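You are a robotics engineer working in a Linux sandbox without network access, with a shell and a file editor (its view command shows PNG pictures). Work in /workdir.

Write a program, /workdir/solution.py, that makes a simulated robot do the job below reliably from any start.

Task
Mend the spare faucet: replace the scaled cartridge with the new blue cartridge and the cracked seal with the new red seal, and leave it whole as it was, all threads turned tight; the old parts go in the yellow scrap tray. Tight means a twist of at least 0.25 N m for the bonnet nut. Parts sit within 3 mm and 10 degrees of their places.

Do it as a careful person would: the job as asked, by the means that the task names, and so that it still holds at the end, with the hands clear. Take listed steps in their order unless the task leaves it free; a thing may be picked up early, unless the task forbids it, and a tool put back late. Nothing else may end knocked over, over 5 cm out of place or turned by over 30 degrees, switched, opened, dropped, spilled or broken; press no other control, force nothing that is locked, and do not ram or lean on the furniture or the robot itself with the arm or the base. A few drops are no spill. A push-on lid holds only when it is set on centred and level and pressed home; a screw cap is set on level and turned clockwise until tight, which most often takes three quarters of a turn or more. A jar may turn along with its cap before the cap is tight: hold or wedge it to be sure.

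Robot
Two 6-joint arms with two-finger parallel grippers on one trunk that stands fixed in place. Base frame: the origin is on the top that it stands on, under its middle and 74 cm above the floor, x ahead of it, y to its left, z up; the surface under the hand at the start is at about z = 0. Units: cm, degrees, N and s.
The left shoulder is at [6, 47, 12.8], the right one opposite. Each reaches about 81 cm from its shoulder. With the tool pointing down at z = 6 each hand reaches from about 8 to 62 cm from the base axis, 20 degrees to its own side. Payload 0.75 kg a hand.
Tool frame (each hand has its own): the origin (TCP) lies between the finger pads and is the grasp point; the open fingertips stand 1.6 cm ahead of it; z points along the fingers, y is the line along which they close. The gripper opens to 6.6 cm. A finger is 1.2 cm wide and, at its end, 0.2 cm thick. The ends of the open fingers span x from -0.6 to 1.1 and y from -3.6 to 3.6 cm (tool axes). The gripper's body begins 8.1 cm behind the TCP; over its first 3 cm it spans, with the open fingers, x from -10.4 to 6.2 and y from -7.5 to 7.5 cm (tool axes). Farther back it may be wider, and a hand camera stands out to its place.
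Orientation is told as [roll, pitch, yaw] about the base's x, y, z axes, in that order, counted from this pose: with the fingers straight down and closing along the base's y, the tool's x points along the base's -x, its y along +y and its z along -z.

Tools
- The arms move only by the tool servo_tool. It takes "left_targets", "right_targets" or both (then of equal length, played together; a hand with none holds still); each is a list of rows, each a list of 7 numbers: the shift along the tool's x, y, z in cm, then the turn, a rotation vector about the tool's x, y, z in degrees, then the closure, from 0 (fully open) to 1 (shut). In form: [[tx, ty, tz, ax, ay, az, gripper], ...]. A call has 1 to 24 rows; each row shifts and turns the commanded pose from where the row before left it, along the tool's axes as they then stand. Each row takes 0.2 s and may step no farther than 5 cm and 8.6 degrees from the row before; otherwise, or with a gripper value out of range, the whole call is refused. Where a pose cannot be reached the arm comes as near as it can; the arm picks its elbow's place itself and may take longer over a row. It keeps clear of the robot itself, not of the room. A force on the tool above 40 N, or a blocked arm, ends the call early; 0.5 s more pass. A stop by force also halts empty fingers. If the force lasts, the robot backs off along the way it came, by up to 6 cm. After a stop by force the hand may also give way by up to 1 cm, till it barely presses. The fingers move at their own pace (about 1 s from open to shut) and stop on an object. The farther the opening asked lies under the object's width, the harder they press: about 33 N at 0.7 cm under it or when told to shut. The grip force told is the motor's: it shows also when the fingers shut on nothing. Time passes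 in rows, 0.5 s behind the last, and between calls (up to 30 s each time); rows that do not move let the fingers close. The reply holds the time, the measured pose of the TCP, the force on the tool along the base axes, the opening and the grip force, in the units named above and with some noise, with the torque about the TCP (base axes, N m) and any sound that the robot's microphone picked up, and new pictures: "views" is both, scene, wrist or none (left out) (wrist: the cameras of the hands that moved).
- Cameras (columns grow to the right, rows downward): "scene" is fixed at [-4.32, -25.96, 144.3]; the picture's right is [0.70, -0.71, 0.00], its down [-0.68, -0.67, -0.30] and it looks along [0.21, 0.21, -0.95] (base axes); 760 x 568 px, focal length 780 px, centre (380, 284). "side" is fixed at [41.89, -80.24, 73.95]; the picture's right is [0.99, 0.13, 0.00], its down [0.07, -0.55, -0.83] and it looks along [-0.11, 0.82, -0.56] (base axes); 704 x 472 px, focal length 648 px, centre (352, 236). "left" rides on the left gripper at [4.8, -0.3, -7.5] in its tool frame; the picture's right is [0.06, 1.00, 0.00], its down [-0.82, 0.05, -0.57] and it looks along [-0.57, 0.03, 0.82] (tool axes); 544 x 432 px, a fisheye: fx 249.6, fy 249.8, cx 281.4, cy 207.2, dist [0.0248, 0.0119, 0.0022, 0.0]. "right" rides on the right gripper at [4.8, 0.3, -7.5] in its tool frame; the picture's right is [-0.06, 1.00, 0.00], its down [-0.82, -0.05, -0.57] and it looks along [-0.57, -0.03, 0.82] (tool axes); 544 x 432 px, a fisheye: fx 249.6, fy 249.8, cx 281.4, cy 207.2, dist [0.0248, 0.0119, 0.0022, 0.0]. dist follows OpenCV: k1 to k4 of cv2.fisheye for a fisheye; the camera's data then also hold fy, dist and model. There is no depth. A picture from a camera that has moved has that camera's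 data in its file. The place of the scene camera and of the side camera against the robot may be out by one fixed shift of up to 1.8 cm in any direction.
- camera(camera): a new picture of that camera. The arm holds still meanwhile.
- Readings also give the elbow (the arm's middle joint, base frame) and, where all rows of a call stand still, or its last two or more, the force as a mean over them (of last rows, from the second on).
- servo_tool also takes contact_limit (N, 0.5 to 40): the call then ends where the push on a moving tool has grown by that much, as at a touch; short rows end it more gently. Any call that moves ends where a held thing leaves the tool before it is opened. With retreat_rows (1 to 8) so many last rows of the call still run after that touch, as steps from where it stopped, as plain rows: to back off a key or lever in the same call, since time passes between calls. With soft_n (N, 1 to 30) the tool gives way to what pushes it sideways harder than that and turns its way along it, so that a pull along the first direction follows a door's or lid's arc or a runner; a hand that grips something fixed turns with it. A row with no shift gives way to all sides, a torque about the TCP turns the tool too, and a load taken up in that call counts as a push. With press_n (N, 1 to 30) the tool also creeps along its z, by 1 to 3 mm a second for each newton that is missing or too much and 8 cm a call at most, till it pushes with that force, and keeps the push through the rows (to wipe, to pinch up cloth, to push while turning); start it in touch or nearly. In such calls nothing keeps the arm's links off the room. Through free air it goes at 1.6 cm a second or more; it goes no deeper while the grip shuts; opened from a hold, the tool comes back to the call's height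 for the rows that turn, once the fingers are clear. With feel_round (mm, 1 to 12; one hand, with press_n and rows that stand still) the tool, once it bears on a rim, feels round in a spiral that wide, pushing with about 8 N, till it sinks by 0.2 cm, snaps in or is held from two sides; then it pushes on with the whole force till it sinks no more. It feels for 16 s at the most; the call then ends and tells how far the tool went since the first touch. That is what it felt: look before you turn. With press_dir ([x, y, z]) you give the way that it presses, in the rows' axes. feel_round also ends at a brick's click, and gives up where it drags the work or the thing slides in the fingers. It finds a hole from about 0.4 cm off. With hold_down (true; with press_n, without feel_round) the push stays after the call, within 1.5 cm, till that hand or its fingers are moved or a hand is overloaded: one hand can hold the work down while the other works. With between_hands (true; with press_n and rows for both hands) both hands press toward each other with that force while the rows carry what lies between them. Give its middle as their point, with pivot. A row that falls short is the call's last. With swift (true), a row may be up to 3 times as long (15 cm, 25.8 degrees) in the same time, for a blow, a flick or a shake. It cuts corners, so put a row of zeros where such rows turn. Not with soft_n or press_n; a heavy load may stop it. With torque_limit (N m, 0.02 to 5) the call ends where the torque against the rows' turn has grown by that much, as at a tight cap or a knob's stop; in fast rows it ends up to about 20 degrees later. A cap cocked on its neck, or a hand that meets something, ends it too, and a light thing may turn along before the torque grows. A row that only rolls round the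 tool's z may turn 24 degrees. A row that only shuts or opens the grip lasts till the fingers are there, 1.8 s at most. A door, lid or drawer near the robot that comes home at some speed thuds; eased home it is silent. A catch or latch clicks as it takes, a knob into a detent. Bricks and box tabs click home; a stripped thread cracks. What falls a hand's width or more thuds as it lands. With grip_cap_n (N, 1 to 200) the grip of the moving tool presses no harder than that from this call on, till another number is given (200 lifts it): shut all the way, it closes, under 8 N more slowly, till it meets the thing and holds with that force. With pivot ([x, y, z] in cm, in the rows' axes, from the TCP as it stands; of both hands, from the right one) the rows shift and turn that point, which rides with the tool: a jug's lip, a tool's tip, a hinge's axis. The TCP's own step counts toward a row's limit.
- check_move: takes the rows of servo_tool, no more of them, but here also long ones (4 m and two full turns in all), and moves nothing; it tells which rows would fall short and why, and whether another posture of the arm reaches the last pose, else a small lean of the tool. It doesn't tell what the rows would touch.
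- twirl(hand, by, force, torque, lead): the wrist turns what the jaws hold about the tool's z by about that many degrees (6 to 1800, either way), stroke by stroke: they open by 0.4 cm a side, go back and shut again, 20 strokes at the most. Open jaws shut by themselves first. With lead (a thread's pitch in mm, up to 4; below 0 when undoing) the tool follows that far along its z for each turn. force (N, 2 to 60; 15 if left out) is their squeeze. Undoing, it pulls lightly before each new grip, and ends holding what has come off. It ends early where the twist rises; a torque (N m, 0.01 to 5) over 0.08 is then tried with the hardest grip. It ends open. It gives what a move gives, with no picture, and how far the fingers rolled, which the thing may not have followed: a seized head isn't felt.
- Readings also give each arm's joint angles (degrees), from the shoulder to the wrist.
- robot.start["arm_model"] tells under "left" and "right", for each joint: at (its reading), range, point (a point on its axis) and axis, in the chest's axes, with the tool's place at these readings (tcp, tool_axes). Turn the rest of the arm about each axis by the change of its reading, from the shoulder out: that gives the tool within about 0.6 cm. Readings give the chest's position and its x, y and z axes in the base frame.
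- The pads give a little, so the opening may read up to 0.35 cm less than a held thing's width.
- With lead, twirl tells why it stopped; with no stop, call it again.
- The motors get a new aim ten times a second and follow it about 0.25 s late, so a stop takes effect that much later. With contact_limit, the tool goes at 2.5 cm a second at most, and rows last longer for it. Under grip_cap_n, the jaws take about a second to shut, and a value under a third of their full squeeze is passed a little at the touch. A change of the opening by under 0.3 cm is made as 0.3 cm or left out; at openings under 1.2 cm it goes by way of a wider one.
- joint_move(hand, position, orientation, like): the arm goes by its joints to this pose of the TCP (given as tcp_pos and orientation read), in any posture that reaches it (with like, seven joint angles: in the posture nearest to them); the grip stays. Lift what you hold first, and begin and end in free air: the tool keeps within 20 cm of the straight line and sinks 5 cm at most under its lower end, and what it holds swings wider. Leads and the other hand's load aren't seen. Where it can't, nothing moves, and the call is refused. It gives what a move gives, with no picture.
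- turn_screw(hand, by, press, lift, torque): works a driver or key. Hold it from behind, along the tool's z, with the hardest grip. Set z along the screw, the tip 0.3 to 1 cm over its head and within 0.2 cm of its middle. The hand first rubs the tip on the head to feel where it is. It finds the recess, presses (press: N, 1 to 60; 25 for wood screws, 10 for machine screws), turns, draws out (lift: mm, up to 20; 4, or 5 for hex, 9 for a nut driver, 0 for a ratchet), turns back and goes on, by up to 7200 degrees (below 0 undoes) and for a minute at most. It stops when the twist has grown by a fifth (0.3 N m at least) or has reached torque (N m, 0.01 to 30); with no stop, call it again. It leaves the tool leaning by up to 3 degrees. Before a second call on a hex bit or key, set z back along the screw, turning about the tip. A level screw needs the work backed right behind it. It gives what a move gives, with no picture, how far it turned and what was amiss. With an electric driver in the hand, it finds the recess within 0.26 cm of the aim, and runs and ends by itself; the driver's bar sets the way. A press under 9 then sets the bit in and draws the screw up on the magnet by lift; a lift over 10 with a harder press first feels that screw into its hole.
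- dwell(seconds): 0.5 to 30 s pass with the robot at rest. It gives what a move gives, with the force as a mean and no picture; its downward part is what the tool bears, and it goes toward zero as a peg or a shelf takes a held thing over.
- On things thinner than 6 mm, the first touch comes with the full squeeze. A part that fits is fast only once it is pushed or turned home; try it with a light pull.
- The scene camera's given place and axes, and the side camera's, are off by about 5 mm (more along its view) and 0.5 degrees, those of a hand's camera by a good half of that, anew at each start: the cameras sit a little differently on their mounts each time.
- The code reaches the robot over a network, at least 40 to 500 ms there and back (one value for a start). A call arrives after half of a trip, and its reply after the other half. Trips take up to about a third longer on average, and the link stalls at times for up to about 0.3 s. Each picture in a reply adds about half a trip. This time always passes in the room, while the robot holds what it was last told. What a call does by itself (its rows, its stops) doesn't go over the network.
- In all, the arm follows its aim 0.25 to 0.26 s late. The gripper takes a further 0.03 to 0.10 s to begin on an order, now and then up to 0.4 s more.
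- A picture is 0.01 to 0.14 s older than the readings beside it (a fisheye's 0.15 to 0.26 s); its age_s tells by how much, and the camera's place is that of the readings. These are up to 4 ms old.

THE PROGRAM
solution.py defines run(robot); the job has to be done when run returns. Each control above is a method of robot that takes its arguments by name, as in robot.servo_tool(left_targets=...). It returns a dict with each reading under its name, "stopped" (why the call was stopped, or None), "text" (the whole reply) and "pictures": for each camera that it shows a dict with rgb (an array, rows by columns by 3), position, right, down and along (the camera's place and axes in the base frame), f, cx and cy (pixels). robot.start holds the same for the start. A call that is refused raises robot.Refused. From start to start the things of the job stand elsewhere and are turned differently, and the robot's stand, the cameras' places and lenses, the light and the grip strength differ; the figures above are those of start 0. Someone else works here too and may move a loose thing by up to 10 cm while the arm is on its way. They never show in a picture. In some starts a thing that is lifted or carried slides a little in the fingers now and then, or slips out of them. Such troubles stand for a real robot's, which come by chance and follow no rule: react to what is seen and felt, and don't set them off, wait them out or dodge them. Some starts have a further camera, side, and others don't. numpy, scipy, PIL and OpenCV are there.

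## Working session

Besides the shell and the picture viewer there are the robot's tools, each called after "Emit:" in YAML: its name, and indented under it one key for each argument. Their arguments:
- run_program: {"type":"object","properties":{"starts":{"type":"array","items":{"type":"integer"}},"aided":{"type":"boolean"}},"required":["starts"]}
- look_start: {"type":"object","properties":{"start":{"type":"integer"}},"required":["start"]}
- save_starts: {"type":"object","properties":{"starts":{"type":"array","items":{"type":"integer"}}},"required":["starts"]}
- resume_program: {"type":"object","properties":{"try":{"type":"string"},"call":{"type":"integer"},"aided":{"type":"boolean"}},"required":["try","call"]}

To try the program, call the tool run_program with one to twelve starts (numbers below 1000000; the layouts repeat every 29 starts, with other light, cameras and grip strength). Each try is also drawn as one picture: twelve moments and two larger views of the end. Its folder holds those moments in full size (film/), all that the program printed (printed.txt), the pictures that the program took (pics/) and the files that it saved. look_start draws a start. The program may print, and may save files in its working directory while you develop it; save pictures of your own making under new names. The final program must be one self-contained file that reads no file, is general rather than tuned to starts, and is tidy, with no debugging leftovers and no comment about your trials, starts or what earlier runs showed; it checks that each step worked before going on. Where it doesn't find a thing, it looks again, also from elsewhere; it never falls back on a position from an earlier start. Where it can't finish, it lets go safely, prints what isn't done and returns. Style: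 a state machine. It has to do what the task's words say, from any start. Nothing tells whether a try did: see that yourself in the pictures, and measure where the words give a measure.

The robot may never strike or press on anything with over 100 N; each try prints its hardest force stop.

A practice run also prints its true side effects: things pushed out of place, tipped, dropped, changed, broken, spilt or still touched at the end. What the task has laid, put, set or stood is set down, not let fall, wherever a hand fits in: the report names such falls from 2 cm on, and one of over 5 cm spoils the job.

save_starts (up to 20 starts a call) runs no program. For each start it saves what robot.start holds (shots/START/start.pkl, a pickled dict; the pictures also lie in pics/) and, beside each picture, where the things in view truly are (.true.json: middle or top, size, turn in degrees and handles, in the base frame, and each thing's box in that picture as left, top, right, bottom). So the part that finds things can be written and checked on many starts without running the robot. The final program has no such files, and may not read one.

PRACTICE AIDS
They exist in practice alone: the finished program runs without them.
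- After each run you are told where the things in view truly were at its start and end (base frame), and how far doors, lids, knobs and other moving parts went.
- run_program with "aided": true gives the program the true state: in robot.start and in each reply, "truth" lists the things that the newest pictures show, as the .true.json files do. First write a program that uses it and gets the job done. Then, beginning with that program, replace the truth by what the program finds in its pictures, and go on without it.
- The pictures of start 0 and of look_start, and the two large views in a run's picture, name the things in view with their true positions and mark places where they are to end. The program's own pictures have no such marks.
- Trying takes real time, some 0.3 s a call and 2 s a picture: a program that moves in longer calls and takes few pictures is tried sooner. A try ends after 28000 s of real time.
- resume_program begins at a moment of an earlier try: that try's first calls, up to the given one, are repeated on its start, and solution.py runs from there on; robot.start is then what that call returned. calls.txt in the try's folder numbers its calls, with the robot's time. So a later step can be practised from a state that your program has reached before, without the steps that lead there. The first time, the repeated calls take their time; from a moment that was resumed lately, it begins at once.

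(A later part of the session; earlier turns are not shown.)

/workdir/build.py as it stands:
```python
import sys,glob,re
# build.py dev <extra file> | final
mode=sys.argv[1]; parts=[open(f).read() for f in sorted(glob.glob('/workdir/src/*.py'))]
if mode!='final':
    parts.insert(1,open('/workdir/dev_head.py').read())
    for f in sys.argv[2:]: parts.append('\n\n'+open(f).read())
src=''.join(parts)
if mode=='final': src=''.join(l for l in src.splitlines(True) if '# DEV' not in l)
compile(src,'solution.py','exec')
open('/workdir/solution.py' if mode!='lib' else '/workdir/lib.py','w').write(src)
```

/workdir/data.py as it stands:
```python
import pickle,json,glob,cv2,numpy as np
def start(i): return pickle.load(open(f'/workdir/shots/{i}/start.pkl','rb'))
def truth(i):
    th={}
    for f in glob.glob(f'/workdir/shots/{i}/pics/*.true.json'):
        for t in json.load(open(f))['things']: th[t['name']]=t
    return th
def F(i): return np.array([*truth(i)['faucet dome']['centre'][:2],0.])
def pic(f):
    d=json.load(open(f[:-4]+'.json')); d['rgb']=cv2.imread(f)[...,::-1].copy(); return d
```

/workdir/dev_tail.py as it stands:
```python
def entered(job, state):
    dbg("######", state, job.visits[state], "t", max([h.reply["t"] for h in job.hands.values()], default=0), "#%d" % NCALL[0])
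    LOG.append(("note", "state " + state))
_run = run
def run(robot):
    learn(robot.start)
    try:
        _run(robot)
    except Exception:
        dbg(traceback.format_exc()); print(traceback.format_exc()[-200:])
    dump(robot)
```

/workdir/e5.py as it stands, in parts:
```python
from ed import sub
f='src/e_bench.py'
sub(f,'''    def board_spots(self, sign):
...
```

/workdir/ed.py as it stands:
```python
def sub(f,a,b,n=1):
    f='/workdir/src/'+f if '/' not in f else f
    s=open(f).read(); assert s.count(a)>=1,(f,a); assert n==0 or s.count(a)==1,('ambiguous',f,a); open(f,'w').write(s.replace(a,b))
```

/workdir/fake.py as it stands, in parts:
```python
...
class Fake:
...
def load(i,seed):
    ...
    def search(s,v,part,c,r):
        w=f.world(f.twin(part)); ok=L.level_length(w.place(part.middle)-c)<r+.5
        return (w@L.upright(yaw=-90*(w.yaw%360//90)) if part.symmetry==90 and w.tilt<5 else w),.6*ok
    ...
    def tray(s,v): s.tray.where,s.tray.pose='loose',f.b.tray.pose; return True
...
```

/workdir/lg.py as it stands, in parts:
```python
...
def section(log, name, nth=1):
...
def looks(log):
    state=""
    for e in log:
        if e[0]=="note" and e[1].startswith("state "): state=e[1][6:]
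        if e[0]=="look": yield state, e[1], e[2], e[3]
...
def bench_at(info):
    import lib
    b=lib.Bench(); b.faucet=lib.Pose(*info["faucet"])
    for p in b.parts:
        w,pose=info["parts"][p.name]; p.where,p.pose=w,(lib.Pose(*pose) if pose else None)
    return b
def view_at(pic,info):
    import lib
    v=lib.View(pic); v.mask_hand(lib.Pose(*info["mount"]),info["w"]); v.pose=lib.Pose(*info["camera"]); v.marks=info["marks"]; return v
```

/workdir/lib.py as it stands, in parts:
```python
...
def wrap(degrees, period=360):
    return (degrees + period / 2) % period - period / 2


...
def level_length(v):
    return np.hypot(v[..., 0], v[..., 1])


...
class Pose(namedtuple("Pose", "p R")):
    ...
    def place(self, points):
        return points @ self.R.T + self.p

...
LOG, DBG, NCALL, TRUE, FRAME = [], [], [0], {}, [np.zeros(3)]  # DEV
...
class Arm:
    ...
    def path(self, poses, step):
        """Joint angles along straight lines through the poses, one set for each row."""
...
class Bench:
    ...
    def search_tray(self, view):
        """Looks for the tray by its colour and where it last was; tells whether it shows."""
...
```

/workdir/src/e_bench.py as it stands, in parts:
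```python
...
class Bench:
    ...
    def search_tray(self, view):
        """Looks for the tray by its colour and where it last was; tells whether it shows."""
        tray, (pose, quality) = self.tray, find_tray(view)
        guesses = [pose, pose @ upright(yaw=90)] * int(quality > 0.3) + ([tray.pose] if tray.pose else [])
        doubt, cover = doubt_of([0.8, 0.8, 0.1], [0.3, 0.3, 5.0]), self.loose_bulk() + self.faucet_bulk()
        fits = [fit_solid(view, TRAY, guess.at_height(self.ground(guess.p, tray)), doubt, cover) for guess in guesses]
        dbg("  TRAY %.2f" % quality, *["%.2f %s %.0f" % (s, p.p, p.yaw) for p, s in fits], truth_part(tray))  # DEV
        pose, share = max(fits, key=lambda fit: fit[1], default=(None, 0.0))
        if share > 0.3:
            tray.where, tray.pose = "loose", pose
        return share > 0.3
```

```bash
cd /workdir && cat > t15.py <<'E'
from lg import *
import lib, io, glob, os, time
from lib import *
lib.DBG[:]=[io.StringIO()]
def tr(info,key): return [t for n,t in info["truth"].items() if key in n][0]
st,log=load("008_start9")
for state,side,pic,info in looks(section(log,"nut_off",2)):
    b=bench_at(info); b.nut.where=None; v=view_at(pic,info); t=tr(info,"nut"); t0=time.time()
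    for r in (3,12):
        pose,s=b.search(v,b.nut,t["c"]+[.7,.5,0],r); print("nut",info["n"],r,"%.2f"%s,pose.place(b.nut.middle)-t["c"],round(pose.tilt),"%.1fs"%(time.time()-t0),end=" | ")
    print()
print("\n".join(l[:70] for l in lib.DBG[0].getvalue().splitlines() if " 3 " in l))
for d in sorted(glob.glob("runs/008_start*")):
    st,log=load(os.path.basename(d)); out=[]; trays=[]
    for state,side,pic,info in list(looks(section(log,"fit_seal",1)))[:1]:
        b=bench_at(info); v=view_at(pic,info); pose,s=b.search(v,b.seal,b.seal.pose.p,3); out.append("seal %.2f %s"%(s,pose.p))
    for state,side,pic,info in looks(log):
        if side=="left" and info["camera"][0][2]>20 and level_length(info["camera"][0]-[4,22,0])<12 and len(trays)<5:
            b=bench_at(info); v=view_at(pic,info); b.tray.pose=b.tray.where=None; lib.DBG[:]=[io.StringIO()]
            ok=b.search_tray(v); l=lib.DBG[0].getvalue().split()
            trays.append("%s(%s|%s) %s"%(l[1],l[2] if len(l)>6 else "",[x for x in l[3:] if x.startswith("0.") and len(x)==4][-1:],(b.tray.pose.p-[8,20.5,.87]).round(1)+0 if ok else "NO")+(" y%.0f"%wrap(b.tray.pose.yaw,180) if ok else ""))
    print(d[9:],*out); print("    ",*trays)
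E
OMP_NUM_THREADS=1 python3 t15.py | cut -c1-260 & OMP_NUM_THREADS=1 python3 fake.py 3:1092 0:1092 2:1022 | cut -c1-300; wait
```

```text
@@ 3:1092 t 503 calls 274 pics 105 cpu 7 | -5,12h-81 -8,25h-38 9,19h-31 6,24h-27 -16,28h11 -19,10h-103 -16,28h71 -19,10h-103 | take the nut off: the bonnet nut slipped from the hand / OK | ['SLIP bonnet nut [-0. 19.  4.] 180']
@@ 0:1092 t 502 calls 273 pics 105 cpu 7 | -5,12h-76 -8,25h-28 10,21h-23 6,17h-30 -19,10h-160 -2,17h-156 -19,25h68 -19,10h-100 | take the nut off: the bonnet nut slipped from the hand / OK | ['SLIP bonnet nut [11. -1.  4.] 180']
@@ 2:1022 t 473 calls 257 pics 99 cpu 7 | 12,-24h23 0,-23h34 8,20h-12 6,24h-39 0,-22h34 2,-17h9 -1,-17h12 | take the dome off: the dome slipped from the hand / OK | ['SLIP dome [-10. -14.   5.] 180']
nut 78 3 0.63 [ 0.   -0.01 -0.11] 180 1.2s | nut 78 12 0.62 [-0.    0.01 -0.1 ] 180 8.1s | 
nut 80 3 0.65 [ 0.05  0.09 -0.01] 180 0.6s | nut 80 12 0.65 [ 0.05  0.09 -0.01] 180 5.7s | 
nut 82 3 0.56 [ 0.02  0.01 -0.02] 180 0.6s | nut 82 12 0.56 [ 0.02  0.01 -0.02] 180 4.7s | 
nut 84 3 0.71 [ 0.07 -0.01 -0.01] 180 0.6s | nut 84 12 0.71 [ 0.07 -0.01 -0.01] 180 4.7s | 
nut 86 3 0.61 [0.01 0.02 0.  ] 180 0.6s | nut 86 12 0.61 [0.01 0.02 0.  ] 180 4.6s | 
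  SEARCH bonnet nut 3 0 0.54 [-0.29 16.6   0.84] -1 0.54 [-0.29 16.55 
  SEARCH bonnet nut 3 90 0.36 [-1.02 18.86  3.08] -254 0.31 [-0.27 16.
  SEARCH bonnet nut 3 180 0.63 [-0.3  16.59  3.54] -7 0.62 [-0.31 16.6
  SEARCH bonnet nut 3 0 0.46 [-0.28 16.7   0.93] -2 0.41 [-0.27 16.73 
  SEARCH bonnet nut 3 90 0.38 [-0.28 17.45  3.11] 88 0.38 [-0.34 17.49
  SEARCH bonnet nut 3 180 0.65 [-0.25 16.69  3.64] -3 0.63 [-0.25 16.6
  SEARCH bonnet nut 3 0 0.25 [-0.48 16.81  0.8 ] -1 0.24 [-0.44 16.76 
  SEARCH bonnet nut 3 90 0.29 [ 0.86 14.81  3.16] -58 0.27 [-0.58 17.1
  SEARCH bonnet nut 3 180 0.56 [-0.28 16.62  3.63] -1 0.55 [-0.28 16.6
  SEARCH bonnet nut 3 0 0.49 [-0.25 16.63  0.95] -2 0.48 [-0.25 16.63 
  SEARCH bonnet nut 3 90 0.42 [-0.54 17.02  3.15] -237 0.42 [-0.51 17.
  SEARCH bonnet nut 3 180 0.71 [-0.23 16.59  3.64] -2 0.70 [-0.25 16.6
  SEARCH bonnet nut 3 0 0.50 [-0.29 16.6   0.93] 1 0.50 [-0.3  16.61  
  SEARCH bonnet nut 3 90 0.26 [-0.96 16.49  3.13] -129 0.26 [-2.29 15.
  SEARCH bonnet nut 3 180 0.61 [-0.29 16.62  3.65] -1 0.61 [-0.28 16.6
start0
     0.90(0.75|['0.37']) [0.2 0.1 0. ] y0 0.76(0.71|['0.38']) [ 0.2  0.2 -0.1] y0 0.74(0.70|['0.36']) [0.3 0.1 0. ] y0 0.44(0.32|['0.28']) [ 0.5 -7.   0. ] y2
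start15 seal 0.77 [ -4.01 -24.1    1.75]
     0.92(0.82|['0.40']) [0.2 0.1 0. ] y0 0.80(0.76|['0.40']) [ 0.2  0.2 -0.1] y0 0.78(0.73|['0.53']) [ 0.3  0.2 -0.1] y0 0.48(0.25|['0.24']) NO
start17 seal 0.72 [ -3.99 -24.05   1.72]
     0.96(0.82|['0.40']) [0.2 0.1 0. ] y0 0.83(0.79|['0.48']) [0.1 0.1 0. ] y-0 0.73(0.76|['0.50']) [0.2 0.1 0. ] y-0 0.65(0.66|['0.25']) [-0.1  0.  -0.1] y0 0.47(0.41|['0.71']) [0.2 0.  0. ] y-0
start2
     0.69(0.72|['0.40']) [0.1 0.2 0. ] y-0 0.72(0.75|['0.51']) [0.1 0.1 0. ] y-0 0.70(0.72|['0.51']) [0.2 0.1 0. ] y-0 0.68(0.70|['0.50']) [0.2 0.1 0. ] y-0 0.68(0.73|['0.49']) [0.2 0.1 0. ] y-0
start20 seal 0.78 [ -3.98 -24.04   1.74]
     0.96(0.85|['0.46']) [0.1 0.1 0. ] y-0 0.87(0.81|['0.51']) [0.1 0.1 0. ] y-0 0.69(0.76|['0.52']) [ 0.2  0.  -0.1] y-0 0.65(0.66|['0.40']) [ 0.2  0.  -0.1] y0 0.79(0.65|['0.43']) [ 0.2 -0.3  0. ] y-0
start23 seal 0.63 [ -4.03 -24.07   1.79]
     0.79(0.79|['0.53']) [0.1 0.2 0. ] y-0 0.23(|[]) NO 0.40(0.43|['0.79']) [0.1 0.1 0. ] y-0 0.83(0.66|['0.41']) [0.1 0.1 0. ] y0 0.96(0.77|['0.53']) [ 0.2  0.1 -0.1] y0
start26 seal 0.77 [ -3.98 -24.04   1.75]
     0.97(0.85|['0.43']) [ 0.2  0.2 -0.1] y-0 0.39(0.44|['0.61']) [0.1 1.9 0. ] y-0 0.31(0.25|['0.24']) NO 0.46(0.58|['0.53']) [ 0.2  1.3 -0.1] y0 0.36(0.17|['0.19']) NO
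start3 seal 0.81 [ -4.01 -24.05   1.73]
     0.94(0.81|['0.42']) [ 0.2  0.1 -0.1] y-0 0.45(0.50|['0.81']) [0.2 0.1 0. ] y-0 0.76(0.63|['0.46']) [0.1 0.1 0. ] y0 0.75(0.76|['0.47']) [ 0.2  0.2 -0.1] y-0 0.69(0.61|['0.41']) [0.3 0.2 0. ] y-0
start4
     0.90(0.73|['0.45']) [0.2 0.2 0. ] y-0 0.79(0.78|['0.51']) [0.1 0.1 0. ] y-0 0.73(0.75|['0.36']) [0.2 0.1 0. ] y-0 0.70(0.61|['0.47']) [0.2 0.1 0. ] y-0
start6 seal 0.80 [ -3.99 -24.11   1.78]
     0.93(0.71|['0.39']) [ 0.2  0.1 -0.1] y0 0.93(0.77|['0.37']) [ 0.2  0.2 -0.1] y0 0.73(0.77|['0.40']) [0.2 0.1 0. ] y-0 0.74(0.73|['0.29']) [0.2 0.1 0. ] y0 0.45(0.29|['0.35']) [-0.9  1.5  0. ] y86
start8
     0.95(0.84|['0.40']) [0.1 0.1 0. ] y-0 0.83(0.80|['0.42']) [0.1 0.2 0. ] y-0 0.69(0.76|['0.52']) [0.1 0.1 0. ] y-0 0.61(0.56|['0.33']) [0.2 0.  0. ] y0
start9
     0.98(0.67|['0.44']) [0.2 0.2 0. ] y-0 0.74(0.46|['0.30']) [0.1 0.2 0. ] y-2
```

```bash
cd /workdir && python3 - <<'E'
from ed import sub
sub('src/e_bench.py','''        if share > 0.3:
            tray.where, tray.pose = "loose", pose
        return share > 0.3''','''        if share > 0.42:
            tray.where, tray.pose = "loose", pose
        return share > 0.42''')
E
python3 build.py dev dev_tail.py && python3 build.py lib && cp solution.py /tmp/solution_010.py
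```

```text
(no output)
```

Emit:
run_program:
  starts: [0,2,4,8,9,15,13,16,18,21,11,28]
  aided: true

```text
start 0: the program ran to its end; ended at 396 s after 219 calls; force stops 0; side effects: none; picture: runs/010_start0/film.png
truly, at the start (base frame, cm): new blue cartridge middle [25.0, -24.6, 3.8], turned 138.0 degrees; new red seal middle [30.5, -14.0, 1.9], turned 90.0 degrees; faucet dome middle [34.5, 10.0, 12.0], turned -90.0 degrees; spare faucet lever middle [31.3, 10.0, 15.8], turned -90.0 degrees; yellow scrap tray inside top [42.5, 30.5, 1.3], turned 90.0 degrees; blue t-shirt middle [33.3, -50.6, 3.2], its own corners (two of the hem, then the upper outer ends) [[25.4, -51.0, 0.1], [32.6, -50.2, 0.1], [38.2, -60.4, 0.1], [27.8, -42.9, 0.1]], the middle of its top edge [41.7, -52.9, 0.5], 21% lying open; spare faucet body middle [33.0, 10.0, 6.1], turned -90.0 degrees; faucet parts board middle [36.5, 10.0, 1.2], turned -90.0 degrees; yellow scrap tray middle [42.5, 30.5, 2.2], turned -90.0 degrees; faucet leaflet middle [62.7, 10.2, 13.3], turned -86.0 degrees; dental floss pack middle [40.5, 52.0, 1.2], turned -98.0 degrees
truly, at the end (base frame, cm): new blue cartridge middle [33.2, 15.0, 5.5], turned 101.0 degrees; new red seal middle [44.1, 14.8, 1.1], turned -122.0 degrees; bonnet nut middle [45.0, 20.0, 2.3], turned 40.0 degrees; faucet dome middle [27.0, 35.1, 3.0], turned -66.0 degrees; spare faucet lever middle [30.6, 25.8, 1.7], turned -163.0 degrees; scaled cartridge middle [45.1, 34.4, 5.1], turned -17.0 degrees; cracked seal middle [43.0, 30.0, 1.5], turned -65.0 degrees; yellow scrap tray inside top [42.6, 30.5, 1.3], turned 90.0 degrees; spare faucet body middle [33.0, 10.0, 6.1], turned -90.0 degrees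; faucet leaflet middle [62.7, 10.2, 13.3], turned -86.0 degrees; faucet parts board middle [36.5, 10.0, 1.2], turned -90.0 degrees; yellow scrap tray middle [42.6, 30.5, 2.2], turned -90.0 degrees; dental floss pack middle [40.5, 52.0, 1.2], turned -98.0 degrees
fit the new seal: the faucet is not seen where it was
fit the new seal: the faucet is not seen where it was
fit the new seal: the faucet is not seen where it was
fit the new seal: the faucet is not seen where it was
fit the new seal: the faucet is not seen where it was
fit the new seal: the faucet is not seen where it was
fit the new seal: the faucet is not seen where it was
while letting go: there is no room to set the new seal down
while letting go: the right hand was held up on its way
Not done: fit the new seal; put the nut on; tighten the nut; put the dome on; put the lever on; check the work

start 2: the program ran to its end; ended at 591 s after 402 calls; force stops 1, the hardest at 40 N; side effects: none; picture: runs/010_start2/film.png
truly, at the start (base frame, cm): new blue cartridge middle [36.7, -20.5, 4.7], turned -109.0 degrees; new red seal middle [30.5, -29.0, 1.9], turned 90.0 degrees; faucet dome middle [34.5, -5.0, 12.0], turned -90.0 degrees; spare faucet lever middle [31.4, -5.0, 15.8], turned -90.0 degrees; yellow scrap tray inside top [42.5, 15.5, 1.3], turned 90.0 degrees; spare faucet body middle [33.0, -5.0, 6.1], turned -90.0 degrees; faucet parts board middle [36.5, -5.0, 1.2], turned -90.0 degrees; yellow scrap tray middle [42.5, 15.5, 2.2], turned -90.0 degrees; faucet leaflet middle [61.8, -5.2, 13.3], turned -91.0 degrees; dental floss pack middle [40.5, 37.0, 1.2], turned -98.0 degrees
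truly, at the end (base frame, cm): new blue cartridge middle [36.3, -9.9, 12.2], turned -113.0 degrees; new red seal middle [36.2, -9.9, 12.5], turned 170.0 degrees; faucet dome middle [36.2, -9.9, 12.0], turned -100.0 degrees; spare faucet lever middle [33.3, -8.7, 15.8], turned -113.0 degrees; scaled cartridge middle [41.1, 18.8, 5.1], turned -38.0 degrees; cracked seal middle [42.0, 14.5, 1.5], turned -45.0 degrees; yellow scrap tray inside top [42.7, 15.2, 1.3], turned 90.0 degrees; dental floss pack middle [40.5, 37.0, 1.2], turned -98.0 degrees; blue t-shirt middle [33.3, -65.6, 3.2], its own corners (two of the hem, then the upper outer ends) [[25.4, -66.0, 0.1], [32.6, -65.2, 0.1], [38.3, -75.4, 0.1], [27.8, -57.9, 0.1]], the middle of its top edge [41.7, -67.8, 0.5], 21% lying open; yellow scrap tray middle [42.7, 15.2, 2.2], turned -90.0 degrees; spare faucet body middle [34.8, -9.4, 6.1], turned -112.0 degrees
scrap the cracked seal: the cracked seal slipped from the hand
tighten the nut: the hand does not roll freely round the nut
tighten the nut: the faucet is not seen where it was
The faucet is mended.

start 4: the program ran to its end; ended at 648 s after 361 calls; force stops 1, the hardest at 54 N; side effects: none; picture: runs/010_start4/film.png
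truly, at the start (base frame, cm): new blue cartridge middle [17.6, -18.0, 1.4], turned 84.0 degrees; new red seal middle [30.5, -19.0, 1.9], turned 90.0 degrees; faucet dome middle [34.5, 5.0, 12.0], turned -90.0 degrees; spare faucet lever middle [31.3, 5.0, 15.8], turned -90.0 degrees; yellow scrap tray inside top [42.5, 25.5, 1.3], turned 90.0 degrees; spare faucet body middle [33.0, 5.0, 6.1], turned -90.0 degrees; faucet parts board middle [36.5, 5.0, 1.2], turned -90.0 degrees; yellow scrap tray middle [42.5, 25.5, 2.2], turned -90.0 degrees; faucet leaflet middle [61.3, 5.6, 13.3], turned -90.0 degrees
truly, at the end (base frame, cm): new blue cartridge middle [33.8, 6.8, 12.2], turned -85.0 degrees; new red seal middle [33.6, 6.8, 12.5], turned 95.0 degrees; faucet dome middle [33.7, 6.9, 12.0], turned -83.0 degrees; spare faucet lever middle [30.6, 6.6, 15.8], turned -85.0 degrees; scaled cartridge middle [41.2, 22.0, 5.1], turned -35.0 degrees; cracked seal middle [42.7, 25.8, 1.5], turned -76.0 degrees; yellow scrap tray inside top [42.7, 25.6, 1.3], turned 90.0 degrees; blue t-shirt middle [33.3, -55.6, 3.2], its own corners (two of the hem, then the upper outer ends) [[25.4, -56.0, 0.1], [32.6, -55.2, 0.1], [38.3, -65.4, 0.1], [27.8, -47.9, 0.1]], the middle of its top edge [41.7, -57.8, 0.5], 21% lying open; dental floss pack middle [40.5, 47.0, 1.2], turned -98.0 degrees; yellow scrap tray middle [42.7, 25.6, 2.2], turned -90.0 degrees; spare faucet body middle [32.2, 6.7, 6.1], turned -85.0 degrees
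scrap the cracked seal: the cracked seal slipped from the hand
tighten the nut: the left hand was held up
tighten the nut: the faucet is not seen where it was
The faucet is mended.

start 8: the program ran to its end; ended at 643 s after 444 calls; force stops 5, the hardest at 40 N; side effects: none; picture: runs/010_start8/film.png
truly, at the start (base frame, cm): new blue cartridge middle [11.7, -18.7, 1.6], turned -90.0 degrees; new red seal middle [25.5, -24.0, 1.9], turned 90.0 degrees; faucet dome middle [29.5, 0.0, 12.0], turned -90.0 degrees; spare faucet lever middle [26.3, 0.0, 15.8], turned -90.0 degrees; yellow scrap tray inside top [37.5, 20.5, 1.3], turned 90.0 degrees; spare faucet body middle [28.0, 0.0, 6.1], turned -90.0 degrees; faucet parts board middle [31.5, 0.0, 1.2], turned -90.0 degrees; yellow scrap tray middle [37.5, 20.5, 2.2], turned -90.0 degrees; faucet leaflet middle [58.0, 0.8, 13.3], turned -93.0 degrees; dental floss pack middle [35.5, 42.0, 1.2], turned -98.0 degrees
truly, at the end (base frame, cm): new blue cartridge middle [30.0, 0.9, 12.2], turned -90.0 degrees; new red seal middle [29.8, 1.0, 12.5], turned 107.0 degrees; bonnet nut middle [29.9, 0.9, 11.6], turned -50.0 degrees; faucet dome middle [29.1, -4.3, 6.7], turned -175.0 degrees; spare faucet lever middle [23.8, 14.3, 1.7], turned 175.0 degrees; scaled cartridge middle [39.7, 24.2, 5.1], turned -35.0 degrees; cracked seal middle [37.1, 20.0, 1.5], turned -52.0 degrees; yellow scrap tray inside top [37.5, 20.6, 1.3], turned 90.0 degrees; dental floss pack middle [35.5, 42.0, 1.2], turned -98.0 degrees; blue t-shirt middle [28.3, -60.6, 3.2], its own corners (two of the hem, then the upper outer ends) [[20.4, -61.0, 0.1], [27.6, -60.2, 0.1], [33.3, -70.4, 0.1],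 [22.8, -52.9, 0.1]], the middle of its top edge [36.7, -62.8, 0.5], 21% lying open; yellow scrap tray middle [37.5, 20.6, 2.2], turned -90.0 degrees
scrap the cracked seal: the cracked seal does not come off alone
put the dome on: the dome does not go onto the faucet
put the dome on: the left hand was held up
put the dome on: the left hand was held up
put the dome on: the left hand was held up
put the dome on: the left hand was held up
put the dome on: the left hand was held up
put the dome on: the left hand was held up
Not done: put the dome on; put the lever on; check the work

start 9: the program ran to its end; ended at 714 s after 382 calls; force stops 0; side effects: fc old seal was dropped, not set down; picture: runs/010_start9/film.png
truly, at the start (base frame, cm): new blue cartridge middle [20.3, -13.7, 4.7], turned 95.0 degrees; new red seal middle [25.5, -24.0, 1.9], turned 90.0 degrees; faucet dome middle [29.5, 0.0, 12.0], turned -90.0 degrees; spare faucet lever middle [26.3, 0.0, 15.8], turned -90.0 degrees; yellow scrap tray inside top [37.5, 20.5, 1.3], turned 90.0 degrees; spare faucet body middle [28.0, 0.0, 6.1], turned -90.0 degrees; faucet parts board middle [31.5, 0.0, 1.2], turned -90.0 degrees; yellow scrap tray middle [37.5, 20.5, 2.2], turned -90.0 degrees; faucet leaflet middle [57.5, 1.3, 13.3], turned -89.0 degrees; dental floss pack middle [35.5, 42.0, 1.2], turned -98.0 degrees
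truly, at the end (base frame, cm): new blue cartridge middle [30.0, 0.8, 12.2], turned -87.0 degrees; new red seal middle [29.8, 0.7, 12.5], turned 94.0 degrees; faucet dome middle [29.8, 0.8, 12.0], turned -89.0 degrees; spare faucet lever middle [26.7, 0.6, 15.8], turned -86.0 degrees; scaled cartridge middle [39.2, 23.1, 5.1], turned -36.0 degrees; cracked seal middle [37.9, 17.7, 1.5], turned 150.0 degrees; yellow scrap tray inside top [37.5, 20.5, 1.3], turned 90.0 degrees; dental floss pack middle [35.5, 42.0, 1.2], turned -98.0 degrees; blue t-shirt middle [28.3, -60.6, 3.2], its own corners (two of the hem, then the upper outer ends) [[20.4, -61.0, 0.1], [27.6, -60.2, 0.1], [33.3, -70.4, 0.1], [22.8, -52.9, 0.1]], the middle of its top edge [36.7, -62.8, 0.5], 21% lying open; yellow scrap tray middle [37.5, 20.5, 2.2], turned -90.0 degrees
scrap the cracked seal: the cracked seal slipped from the hand
tighten the nut: the faucet is not seen where it was
tighten the nut: the faucet is not seen where it was
The faucet is mended.

start 15: the program ran to its end; ended at 517 s after 318 calls; force stops 0; side effects: none; picture: runs/010_start15/film.png
truly, at the start (base frame, cm): new blue cartridge middle [30.8, -1.7, 4.7], turned 66.0 degrees; new red seal middle [30.5, -14.0, 1.9], turned 90.0 degrees; faucet dome middle [34.5, 10.0, 12.0], turned -90.0 degrees; spare faucet lever middle [31.3, 10.0, 15.8], turned -90.0 degrees; yellow scrap tray inside top [42.5, 30.5, 1.3], turned 90.0 degrees; blue t-shirt middle [33.3, -50.6, 3.2], its own corners (two of the hem, then the upper outer ends) [[25.4, -51.0, 0.1], [32.6, -50.2, 0.1], [38.2, -60.4, 0.1], [27.8, -42.9, 0.1]], the middle of its top edge [41.7, -52.9, 0.5], 21% lying open;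 spare faucet body middle [33.0, 10.0, 6.1], turned -90.0 degrees; yellow scrap tray middle [42.5, 30.5, 2.2], turned -90.0 degrees; faucet parts board middle [36.5, 10.0, 1.2], turned -90.0 degrees; dental floss pack middle [40.5, 52.0, 1.2], turned -98.0 degrees; faucet leaflet middle [64.6, 9.2, 13.3], turned -90.0 degrees
truly, at the end (base frame, cm): new blue cartridge middle [34.8, 10.6, 12.2], turned -85.0 degrees; new red seal middle [34.6, 10.5, 12.5], turned 94.0 degrees; faucet dome middle [34.7, 10.6, 12.0], turned -81.0 degrees; spare faucet lever middle [31.5, 10.3, 15.8], turned -85.0 degrees; scaled cartridge middle [44.9, 34.0, 5.1], turned -19.0 degrees; cracked seal middle [42.1, 30.3, 1.5], turned -95.0 degrees; yellow scrap tray inside top [42.5, 30.3, 1.3], turned 90.0 degrees; blue t-shirt middle [33.3, -50.6, 3.2], its own corners (two of the hem, then the upper outer ends) [[25.4, -51.0, 0.1], [32.6, -50.2, 0.1], [38.2, -60.4, 0.1], [27.8, -42.9, 0.1]], the middle of its top edge [41.7, -52.9, 0.5], 21% lying open; yellow scrap tray middle [42.5, 30.3, 2.2], turned -90.0 degrees; dental floss pack middle [40.5, 52.0, 1.2], turned -98.0 degrees; spare faucet body middle [33.2, 10.5, 6.1], turned -87.0 degrees; faucet parts board middle [36.5, 10.0, 1.2], turned -90.0 degrees
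scrap the cracked seal: the cracked seal slipped from the hand
The faucet is mended.

start 13: the program ran to its end; ended at 561 s after 311 calls; force stops 0; side effects: none; picture: runs/010_start13/film.png
truly, at the start (base frame, cm): new blue cartridge middle [14.7, -23.7, 3.8], turned 158.0 degrees; new red seal middle [30.5, -29.0, 1.9], turned 90.0 degrees; faucet dome middle [34.5, -5.0, 12.0], turned -90.0 degrees; spare faucet lever middle [31.4, -5.0, 15.8], turned -90.0 degrees; yellow scrap tray inside top [42.5, 15.5, 1.3], turned 90.0 degrees; spare faucet body middle [33.0, -5.0, 6.1], turned -90.0 degrees; yellow scrap tray middle [42.5, 15.5, 2.2], turned -90.0 degrees; faucet parts board middle [36.5, -5.0, 1.2], turned -90.0 degrees; faucet leaflet middle [62.8, -1.5, 13.3], turned -93.0 degrees; dental floss pack middle [40.5, 37.0, 1.2], turned -98.0 degrees
truly, at the end (base frame, cm): new blue cartridge middle [34.8, -5.0, 12.2], turned -91.0 degrees; new red seal middle [34.6, -5.0, 12.5], turned 118.0 degrees; faucet dome middle [34.5, -5.0, 12.0], turned -72.0 degrees; spare faucet lever middle [31.4, -5.0, 15.8], turned -91.0 degrees; scaled cartridge middle [41.1, 19.0, 5.1], turned -39.0 degrees; cracked seal middle [41.7, 14.7, 1.5], turned -39.0 degrees; yellow scrap tray inside top [42.5, 15.4, 1.3], turned 90.0 degrees; dental floss pack middle [40.5, 37.0, 1.2], turned -98.0 degrees; blue t-shirt middle [33.3, -65.6, 3.2], its own corners (two of the hem, then the upper outer ends) [[25.4, -66.0, 0.1], [32.6, -65.2, 0.1], [38.3, -75.4, 0.1], [27.8, -57.9, 0.1]], the middle of its top edge [41.7, -67.8, 0.5], 21% lying open; yellow scrap tray middle [42.5, 15.4, 2.2], turned -90.0 degrees; spare faucet body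 middle [33.0, -5.0, 6.1], turned -90.0 degrees
take the lever off: the lever slipped from the hand
put the dome on: the dome is not where it was
The faucet is mended.

start 16: the program ran to its end; ended at 362 s after 216 calls; force stops 0; side effects: none; picture: runs/010_start16/film.png
truly, at the start (base frame, cm): new blue cartridge middle [15.9, -17.3, 3.8], turned -18.0 degrees; new red seal middle [25.5, -24.0, 1.9], turned 90.0 degrees; faucet dome middle [29.5, 0.0, 12.0], turned -90.0 degrees; spare faucet lever middle [26.3, 0.0, 15.8], turned -90.0 degrees; yellow scrap tray inside top [37.5, 20.5, 1.3], turned 90.0 degrees; spare faucet body middle [28.0, 0.0, 6.1], turned -90.0 degrees; yellow scrap tray middle [37.5, 20.5, 2.2], turned -90.0 degrees; faucet parts board middle [31.5, 0.0, 1.2], turned -90.0 degrees; faucet leaflet middle [58.6, -2.2, 13.3], turned -91.0 degrees; dental floss pack middle [35.5, 42.0, 1.2], turned -98.0 degrees
truly, at the end (base frame, cm): new blue cartridge middle [29.5, 0.2, 12.9], turned -113.0 degrees; new red seal middle [31.9, 6.0, 4.1], turned 96.0 degrees; bonnet nut middle [29.6, 25.3, 2.3], turned 139.0 degrees; faucet dome middle [22.0, 25.3, 3.0], turned -75.0 degrees; spare faucet lever middle [25.2, 14.4, 1.7], turned 177.0 degrees; scaled cartridge middle [39.8, 23.9, 5.1], turned -34.0 degrees; cracked seal middle [36.9, 20.0, 1.5], turned -32.0 degrees; yellow scrap tray inside top [37.6, 20.3, 1.3], turned 90.0 degrees; dental floss pack middle [35.5, 42.0, 1.2], turned -98.0 degrees; blue t-shirt middle [28.3, -60.6, 3.2], its own corners (two of the hem, then the upper outer ends) [[20.4, -61.0, 0.1], [27.6, -60.2, 0.1], [33.3, -70.4, 0.1], [22.8, -52.9, 0.1]], the middle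 of its top edge [36.7, -62.8, 0.5], 21% lying open; yellow scrap tray middle [37.6, 20.3, 2.2], turned -90.0 degrees
take the dome off: the dome slipped from the hand
scrap the cracked seal: the cracked seal slipped from the hand
fit the new seal: the new seal does not go onto the faucet
fit the new seal: the faucet is not seen where it was
fit the new seal: the faucet is not seen where it was
fit the new seal: the faucet is not seen where it was
fit the new seal: the faucet is not seen where it was
fit the new seal: the faucet is not seen where it was
fit the new seal: the faucet is not seen where it was
while letting go: there is no room to set the new seal down
Not done: fit the new seal; put the nut on; tighten the nut; put the dome on; put the lever on; check the work

start 18: the program ran to its end; ended at 400 s after 256 calls; force stops 0; side effects: none; picture: runs/010_start18/film.png
truly, at the start (base frame, cm): new blue cartridge middle [17.5, -23.2, 1.6], turned -91.0 degrees; new red seal middle [30.5, -24.0, 1.9], turned 90.0 degrees; faucet dome middle [34.5, 0.0, 12.0], turned -90.0 degrees; spare faucet lever middle [31.3, 0.0, 15.8], turned -90.0 degrees; yellow scrap tray inside top [42.5, 20.5, 1.3], turned 90.0 degrees; spare faucet body middle [33.0, 0.0, 6.1], turned -90.0 degrees; faucet parts board middle [36.5, 0.0, 1.2], turned -90.0 degrees; yellow scrap tray middle [42.5, 20.5, 2.2], turned -90.0 degrees; faucet leaflet middle [64.6, -0.8, 13.3], turned -89.0 degrees; dental floss pack middle [40.5, 42.0, 1.2], turned -98.0 degrees
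truly, at the end (base frame, cm): new blue cartridge middle [17.5, -23.2, 1.6], turned -91.0 degrees; new red seal middle [30.5, -24.0, 1.9], turned 90.0 degrees; bonnet nut middle [34.7, 22.5, 2.3], turned 132.0 degrees; faucet dome middle [27.1, 25.2, 3.0], turned -76.0 degrees; spare faucet lever middle [29.5, 15.4, 1.7], turned -143.0 degrees; scaled cartridge middle [34.7, 0.0, 12.3], turned -85.0 degrees; cracked seal middle [34.6, 0.0, 12.5], turned -86.0 degrees; yellow scrap tray inside top [42.5, 20.5, 1.3], turned 90.0 degrees; dental floss pack middle [40.5, 42.0, 1.2], turned -98.0 degrees; blue t-shirt middle [33.3, -60.6, 3.2], its own corners (two of the hem, then the upper outer ends) [[25.4, -61.0, 0.1], [32.6, -60.2, 0.1], [38.3, -70.4, 0.1], [27.8, -52.9, 0.1]], the middle of its top edge [41.7, -62.8, 0.5], 21% lying open; yellow scrap tray middle [42.5, 20.5, 2.2], turned -90.0 degrees
scrap the cracked seal: the cracked seal slipped from the hand
scrap the cracked seal: the cracked seal is not to be found
scrap the cracked seal: the cracked seal is not to be found
scrap the cracked seal: the cracked seal is not to be found
scrap the cracked seal: the cracked seal is not to be found
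scrap the cracked seal: the cracked seal is not to be found
scrap the cracked seal: the cracked seal is not to be found
Not done: scrap the cracked seal; scrap the scaled cartridge; fit the new cartridge; fit the new seal; put the nut on; tighten the nut; put the dome on; put the lever on; check the work

start 21: the program ran to its end; ended at 496 s after 326 calls; force stops 0; side effects: none; picture: runs/010_start21/film.png
truly, at the start (base frame, cm): new blue cartridge middle [36.8, -41.1, 3.8], turned 76.0 degrees; new red seal middle [30.5, -29.0, 1.9], turned 90.0 degrees; faucet dome middle [34.5, -5.0, 12.0], turned -90.0 degrees; spare faucet lever middle [31.4, -5.0, 15.8], turned -90.0 degrees; scaled cartridge middle [34.7, -5.0, 12.2], turned -90.0 degrees; yellow scrap tray inside top [42.5, 15.5, 1.3], turned 90.0 degrees; spare faucet body middle [33.0, -5.0, 6.1], turned -90.0 degrees; dental floss pack middle [40.5, 37.0, 1.2], turned -98.0 degrees; faucet parts board middle [36.5, -5.0, 1.2], turned -90.0 degrees; faucet leaflet middle [62.3, -1.8, 13.3], turned -87.0 degrees
truly, at the end (base frame, cm): new blue cartridge middle [34.8, -5.1, 12.2], turned -95.0 degrees; new red seal middle [34.7, -5.1, 12.5], turned 108.0 degrees; faucet dome middle [34.6, -5.1, 12.0], turned -99.0 degrees; spare faucet lever middle [31.5, -4.9, 15.8], turned -94.0 degrees; scaled cartridge middle [41.1, 18.7, 5.1], turned -38.0 degrees; cracked seal middle [42.1, 14.4, 1.5], turned -31.0 degrees; yellow scrap tray inside top [42.6, 15.1, 1.3], turned 90.0 degrees; dental floss pack middle [40.5, 37.0, 1.2], turned -98.0 degrees; blue t-shirt middle [33.3, -65.6, 3.2], its own corners (two of the hem, then the upper outer ends) [[25.4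, -66.0, 0.1], [32.6, -65.2, 0.1], [38.3, -75.4, 0.1], [27.8, -57.9, 0.1]], the middle of its top edge [41.7, -67.8, 0.5], 21% lying open; yellow scrap tray middle [42.6, 15.1, 2.2], turned -90.0 degrees; spare faucet body middle [33.1, -5.1, 6.1], turned -91.0 degrees
take the nut off: the bonnet nut slipped from the hand
The faucet is mended.

start 11: the program ran to its end; ended at 574 s after 322 calls; force stops 0; side effects: none; picture: runs/010_start11/film.png
truly, at the start (base frame, cm): new blue cartridge middle [34.1, -15.8, 4.7], turned 82.0 degrees; new red seal middle [25.5, -24.0, 1.9], turned 90.0 degrees; faucet dome middle [29.5, 0.0, 12.0], turned -90.0 degrees; spare faucet lever middle [26.3, 0.0, 15.8], turned -90.0 degrees; yellow scrap tray inside top [37.5, 20.5, 1.3], turned 90.0 degrees; spare faucet body middle [28.0, 0.0, 6.1], turned -90.0 degrees; yellow scrap tray middle [37.5, 20.5, 2.2], turned -90.0 degrees; faucet parts board middle [31.5, 0.0, 1.2], turned -90.0 degrees; faucet leaflet middle [58.8, 2.4, 13.3], turned -93.0 degrees; dental floss pack middle [35.5, 42.0, 1.2], turned -98.0 degrees
truly, at the end (base frame, cm): new blue cartridge middle [29.7, -0.1, 12.2], turned -93.0 degrees; new red seal middle [29.5, -0.1, 12.5], turned 92.0 degrees; faucet dome middle [29.6, 0.0, 12.0], turned -92.0 degrees; spare faucet lever middle [26.4, 0.1, 15.8], turned -92.0 degrees; scaled cartridge middle [40.1, 24.1, 5.1], turned -34.0 degrees; cracked seal middle [37.0, 19.8, 1.5], turned -34.0 degrees; yellow scrap tray inside top [37.6, 20.5, 1.3], turned 90.0 degrees; dental floss pack middle [35.5, 42.0, 1.2], turned -98.0 degrees; blue t-shirt middle [28.3, -60.6, 3.2], its own corners (two of the hem,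 then the upper outer ends) [[20.4, -61.0, 0.1], [27.6, -60.2, 0.1], [33.3, -70.4, 0.1], [22.8, -52.9, 0.1]], the middle of its top edge [36.7, -62.8, 0.5], 21% lying open; yellow scrap tray middle [37.6, 20.5, 2.2], turned -90.0 degrees
The faucet is mended.

start 28: the program ran to its end; ended at 514 s after 333 calls; force stops 0; side effects: none; picture: runs/010_start28/film.png
truly, at the start (base frame, cm): new blue cartridge middle [34.8, -25.5, 4.7], turned 83.0 degrees; new red seal middle [25.5, -24.0, 1.9], turned 90.0 degrees; faucet dome middle [29.5, 0.0, 12.0], turned -90.0 degrees; spare faucet lever middle [26.3, 0.0, 15.8], turned -90.0 degrees; yellow scrap tray inside top [37.5, 20.5, 1.3], turned 90.0 degrees; spare faucet body middle [28.0, 0.0, 6.1], turned -90.0 degrees; faucet parts board middle [31.5, 0.0, 1.2], turned -90.0 degrees; yellow scrap tray middle [37.5, 20.5, 2.2], turned -90.0 degrees; faucet leaflet middle [57.9, 3.4, 13.3], turned -88.0 degrees
truly, at the end (base frame, cm): new blue cartridge middle [29.6, 0.2, 12.2], turned -93.0 degrees; new red seal middle [29.5, 0.1, 12.5], turned 110.0 degrees; faucet dome middle [29.5, 0.2, 12.0], turned -92.0 degrees; spare faucet lever middle [26.4, 0.2, 15.8], turned -91.0 degrees; scaled cartridge middle [39.7, 24.6, 5.1], turned -33.0 degrees; cracked seal middle [36.2, 20.2, 1.5], turned -19.0 degrees; yellow scrap tray inside top [37.5, 21.1, 1.3], turned 90.0 degrees; dental floss pack middle [35.5, 42.0, 1.2], turned -98.0 degrees; blue t-shirt middle [28.3, -60.6, 3.2], its own corners (two of the hem, then the upper outer ends) [[20.4, -61.0, 0.1], [27.6, -60.2, 0.1], [33.2, -70.4, 0.1], [22.8, -52.9, 0.1]], the middle of its top edge [36.7, -62.9, 0.5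], 21% lying open; yellow scrap tray middle [37.5, 21.1, 2.2], turned -90.0 degrees
scrap the cracked seal: the cracked seal slipped from the hand
The faucet is mended.
```

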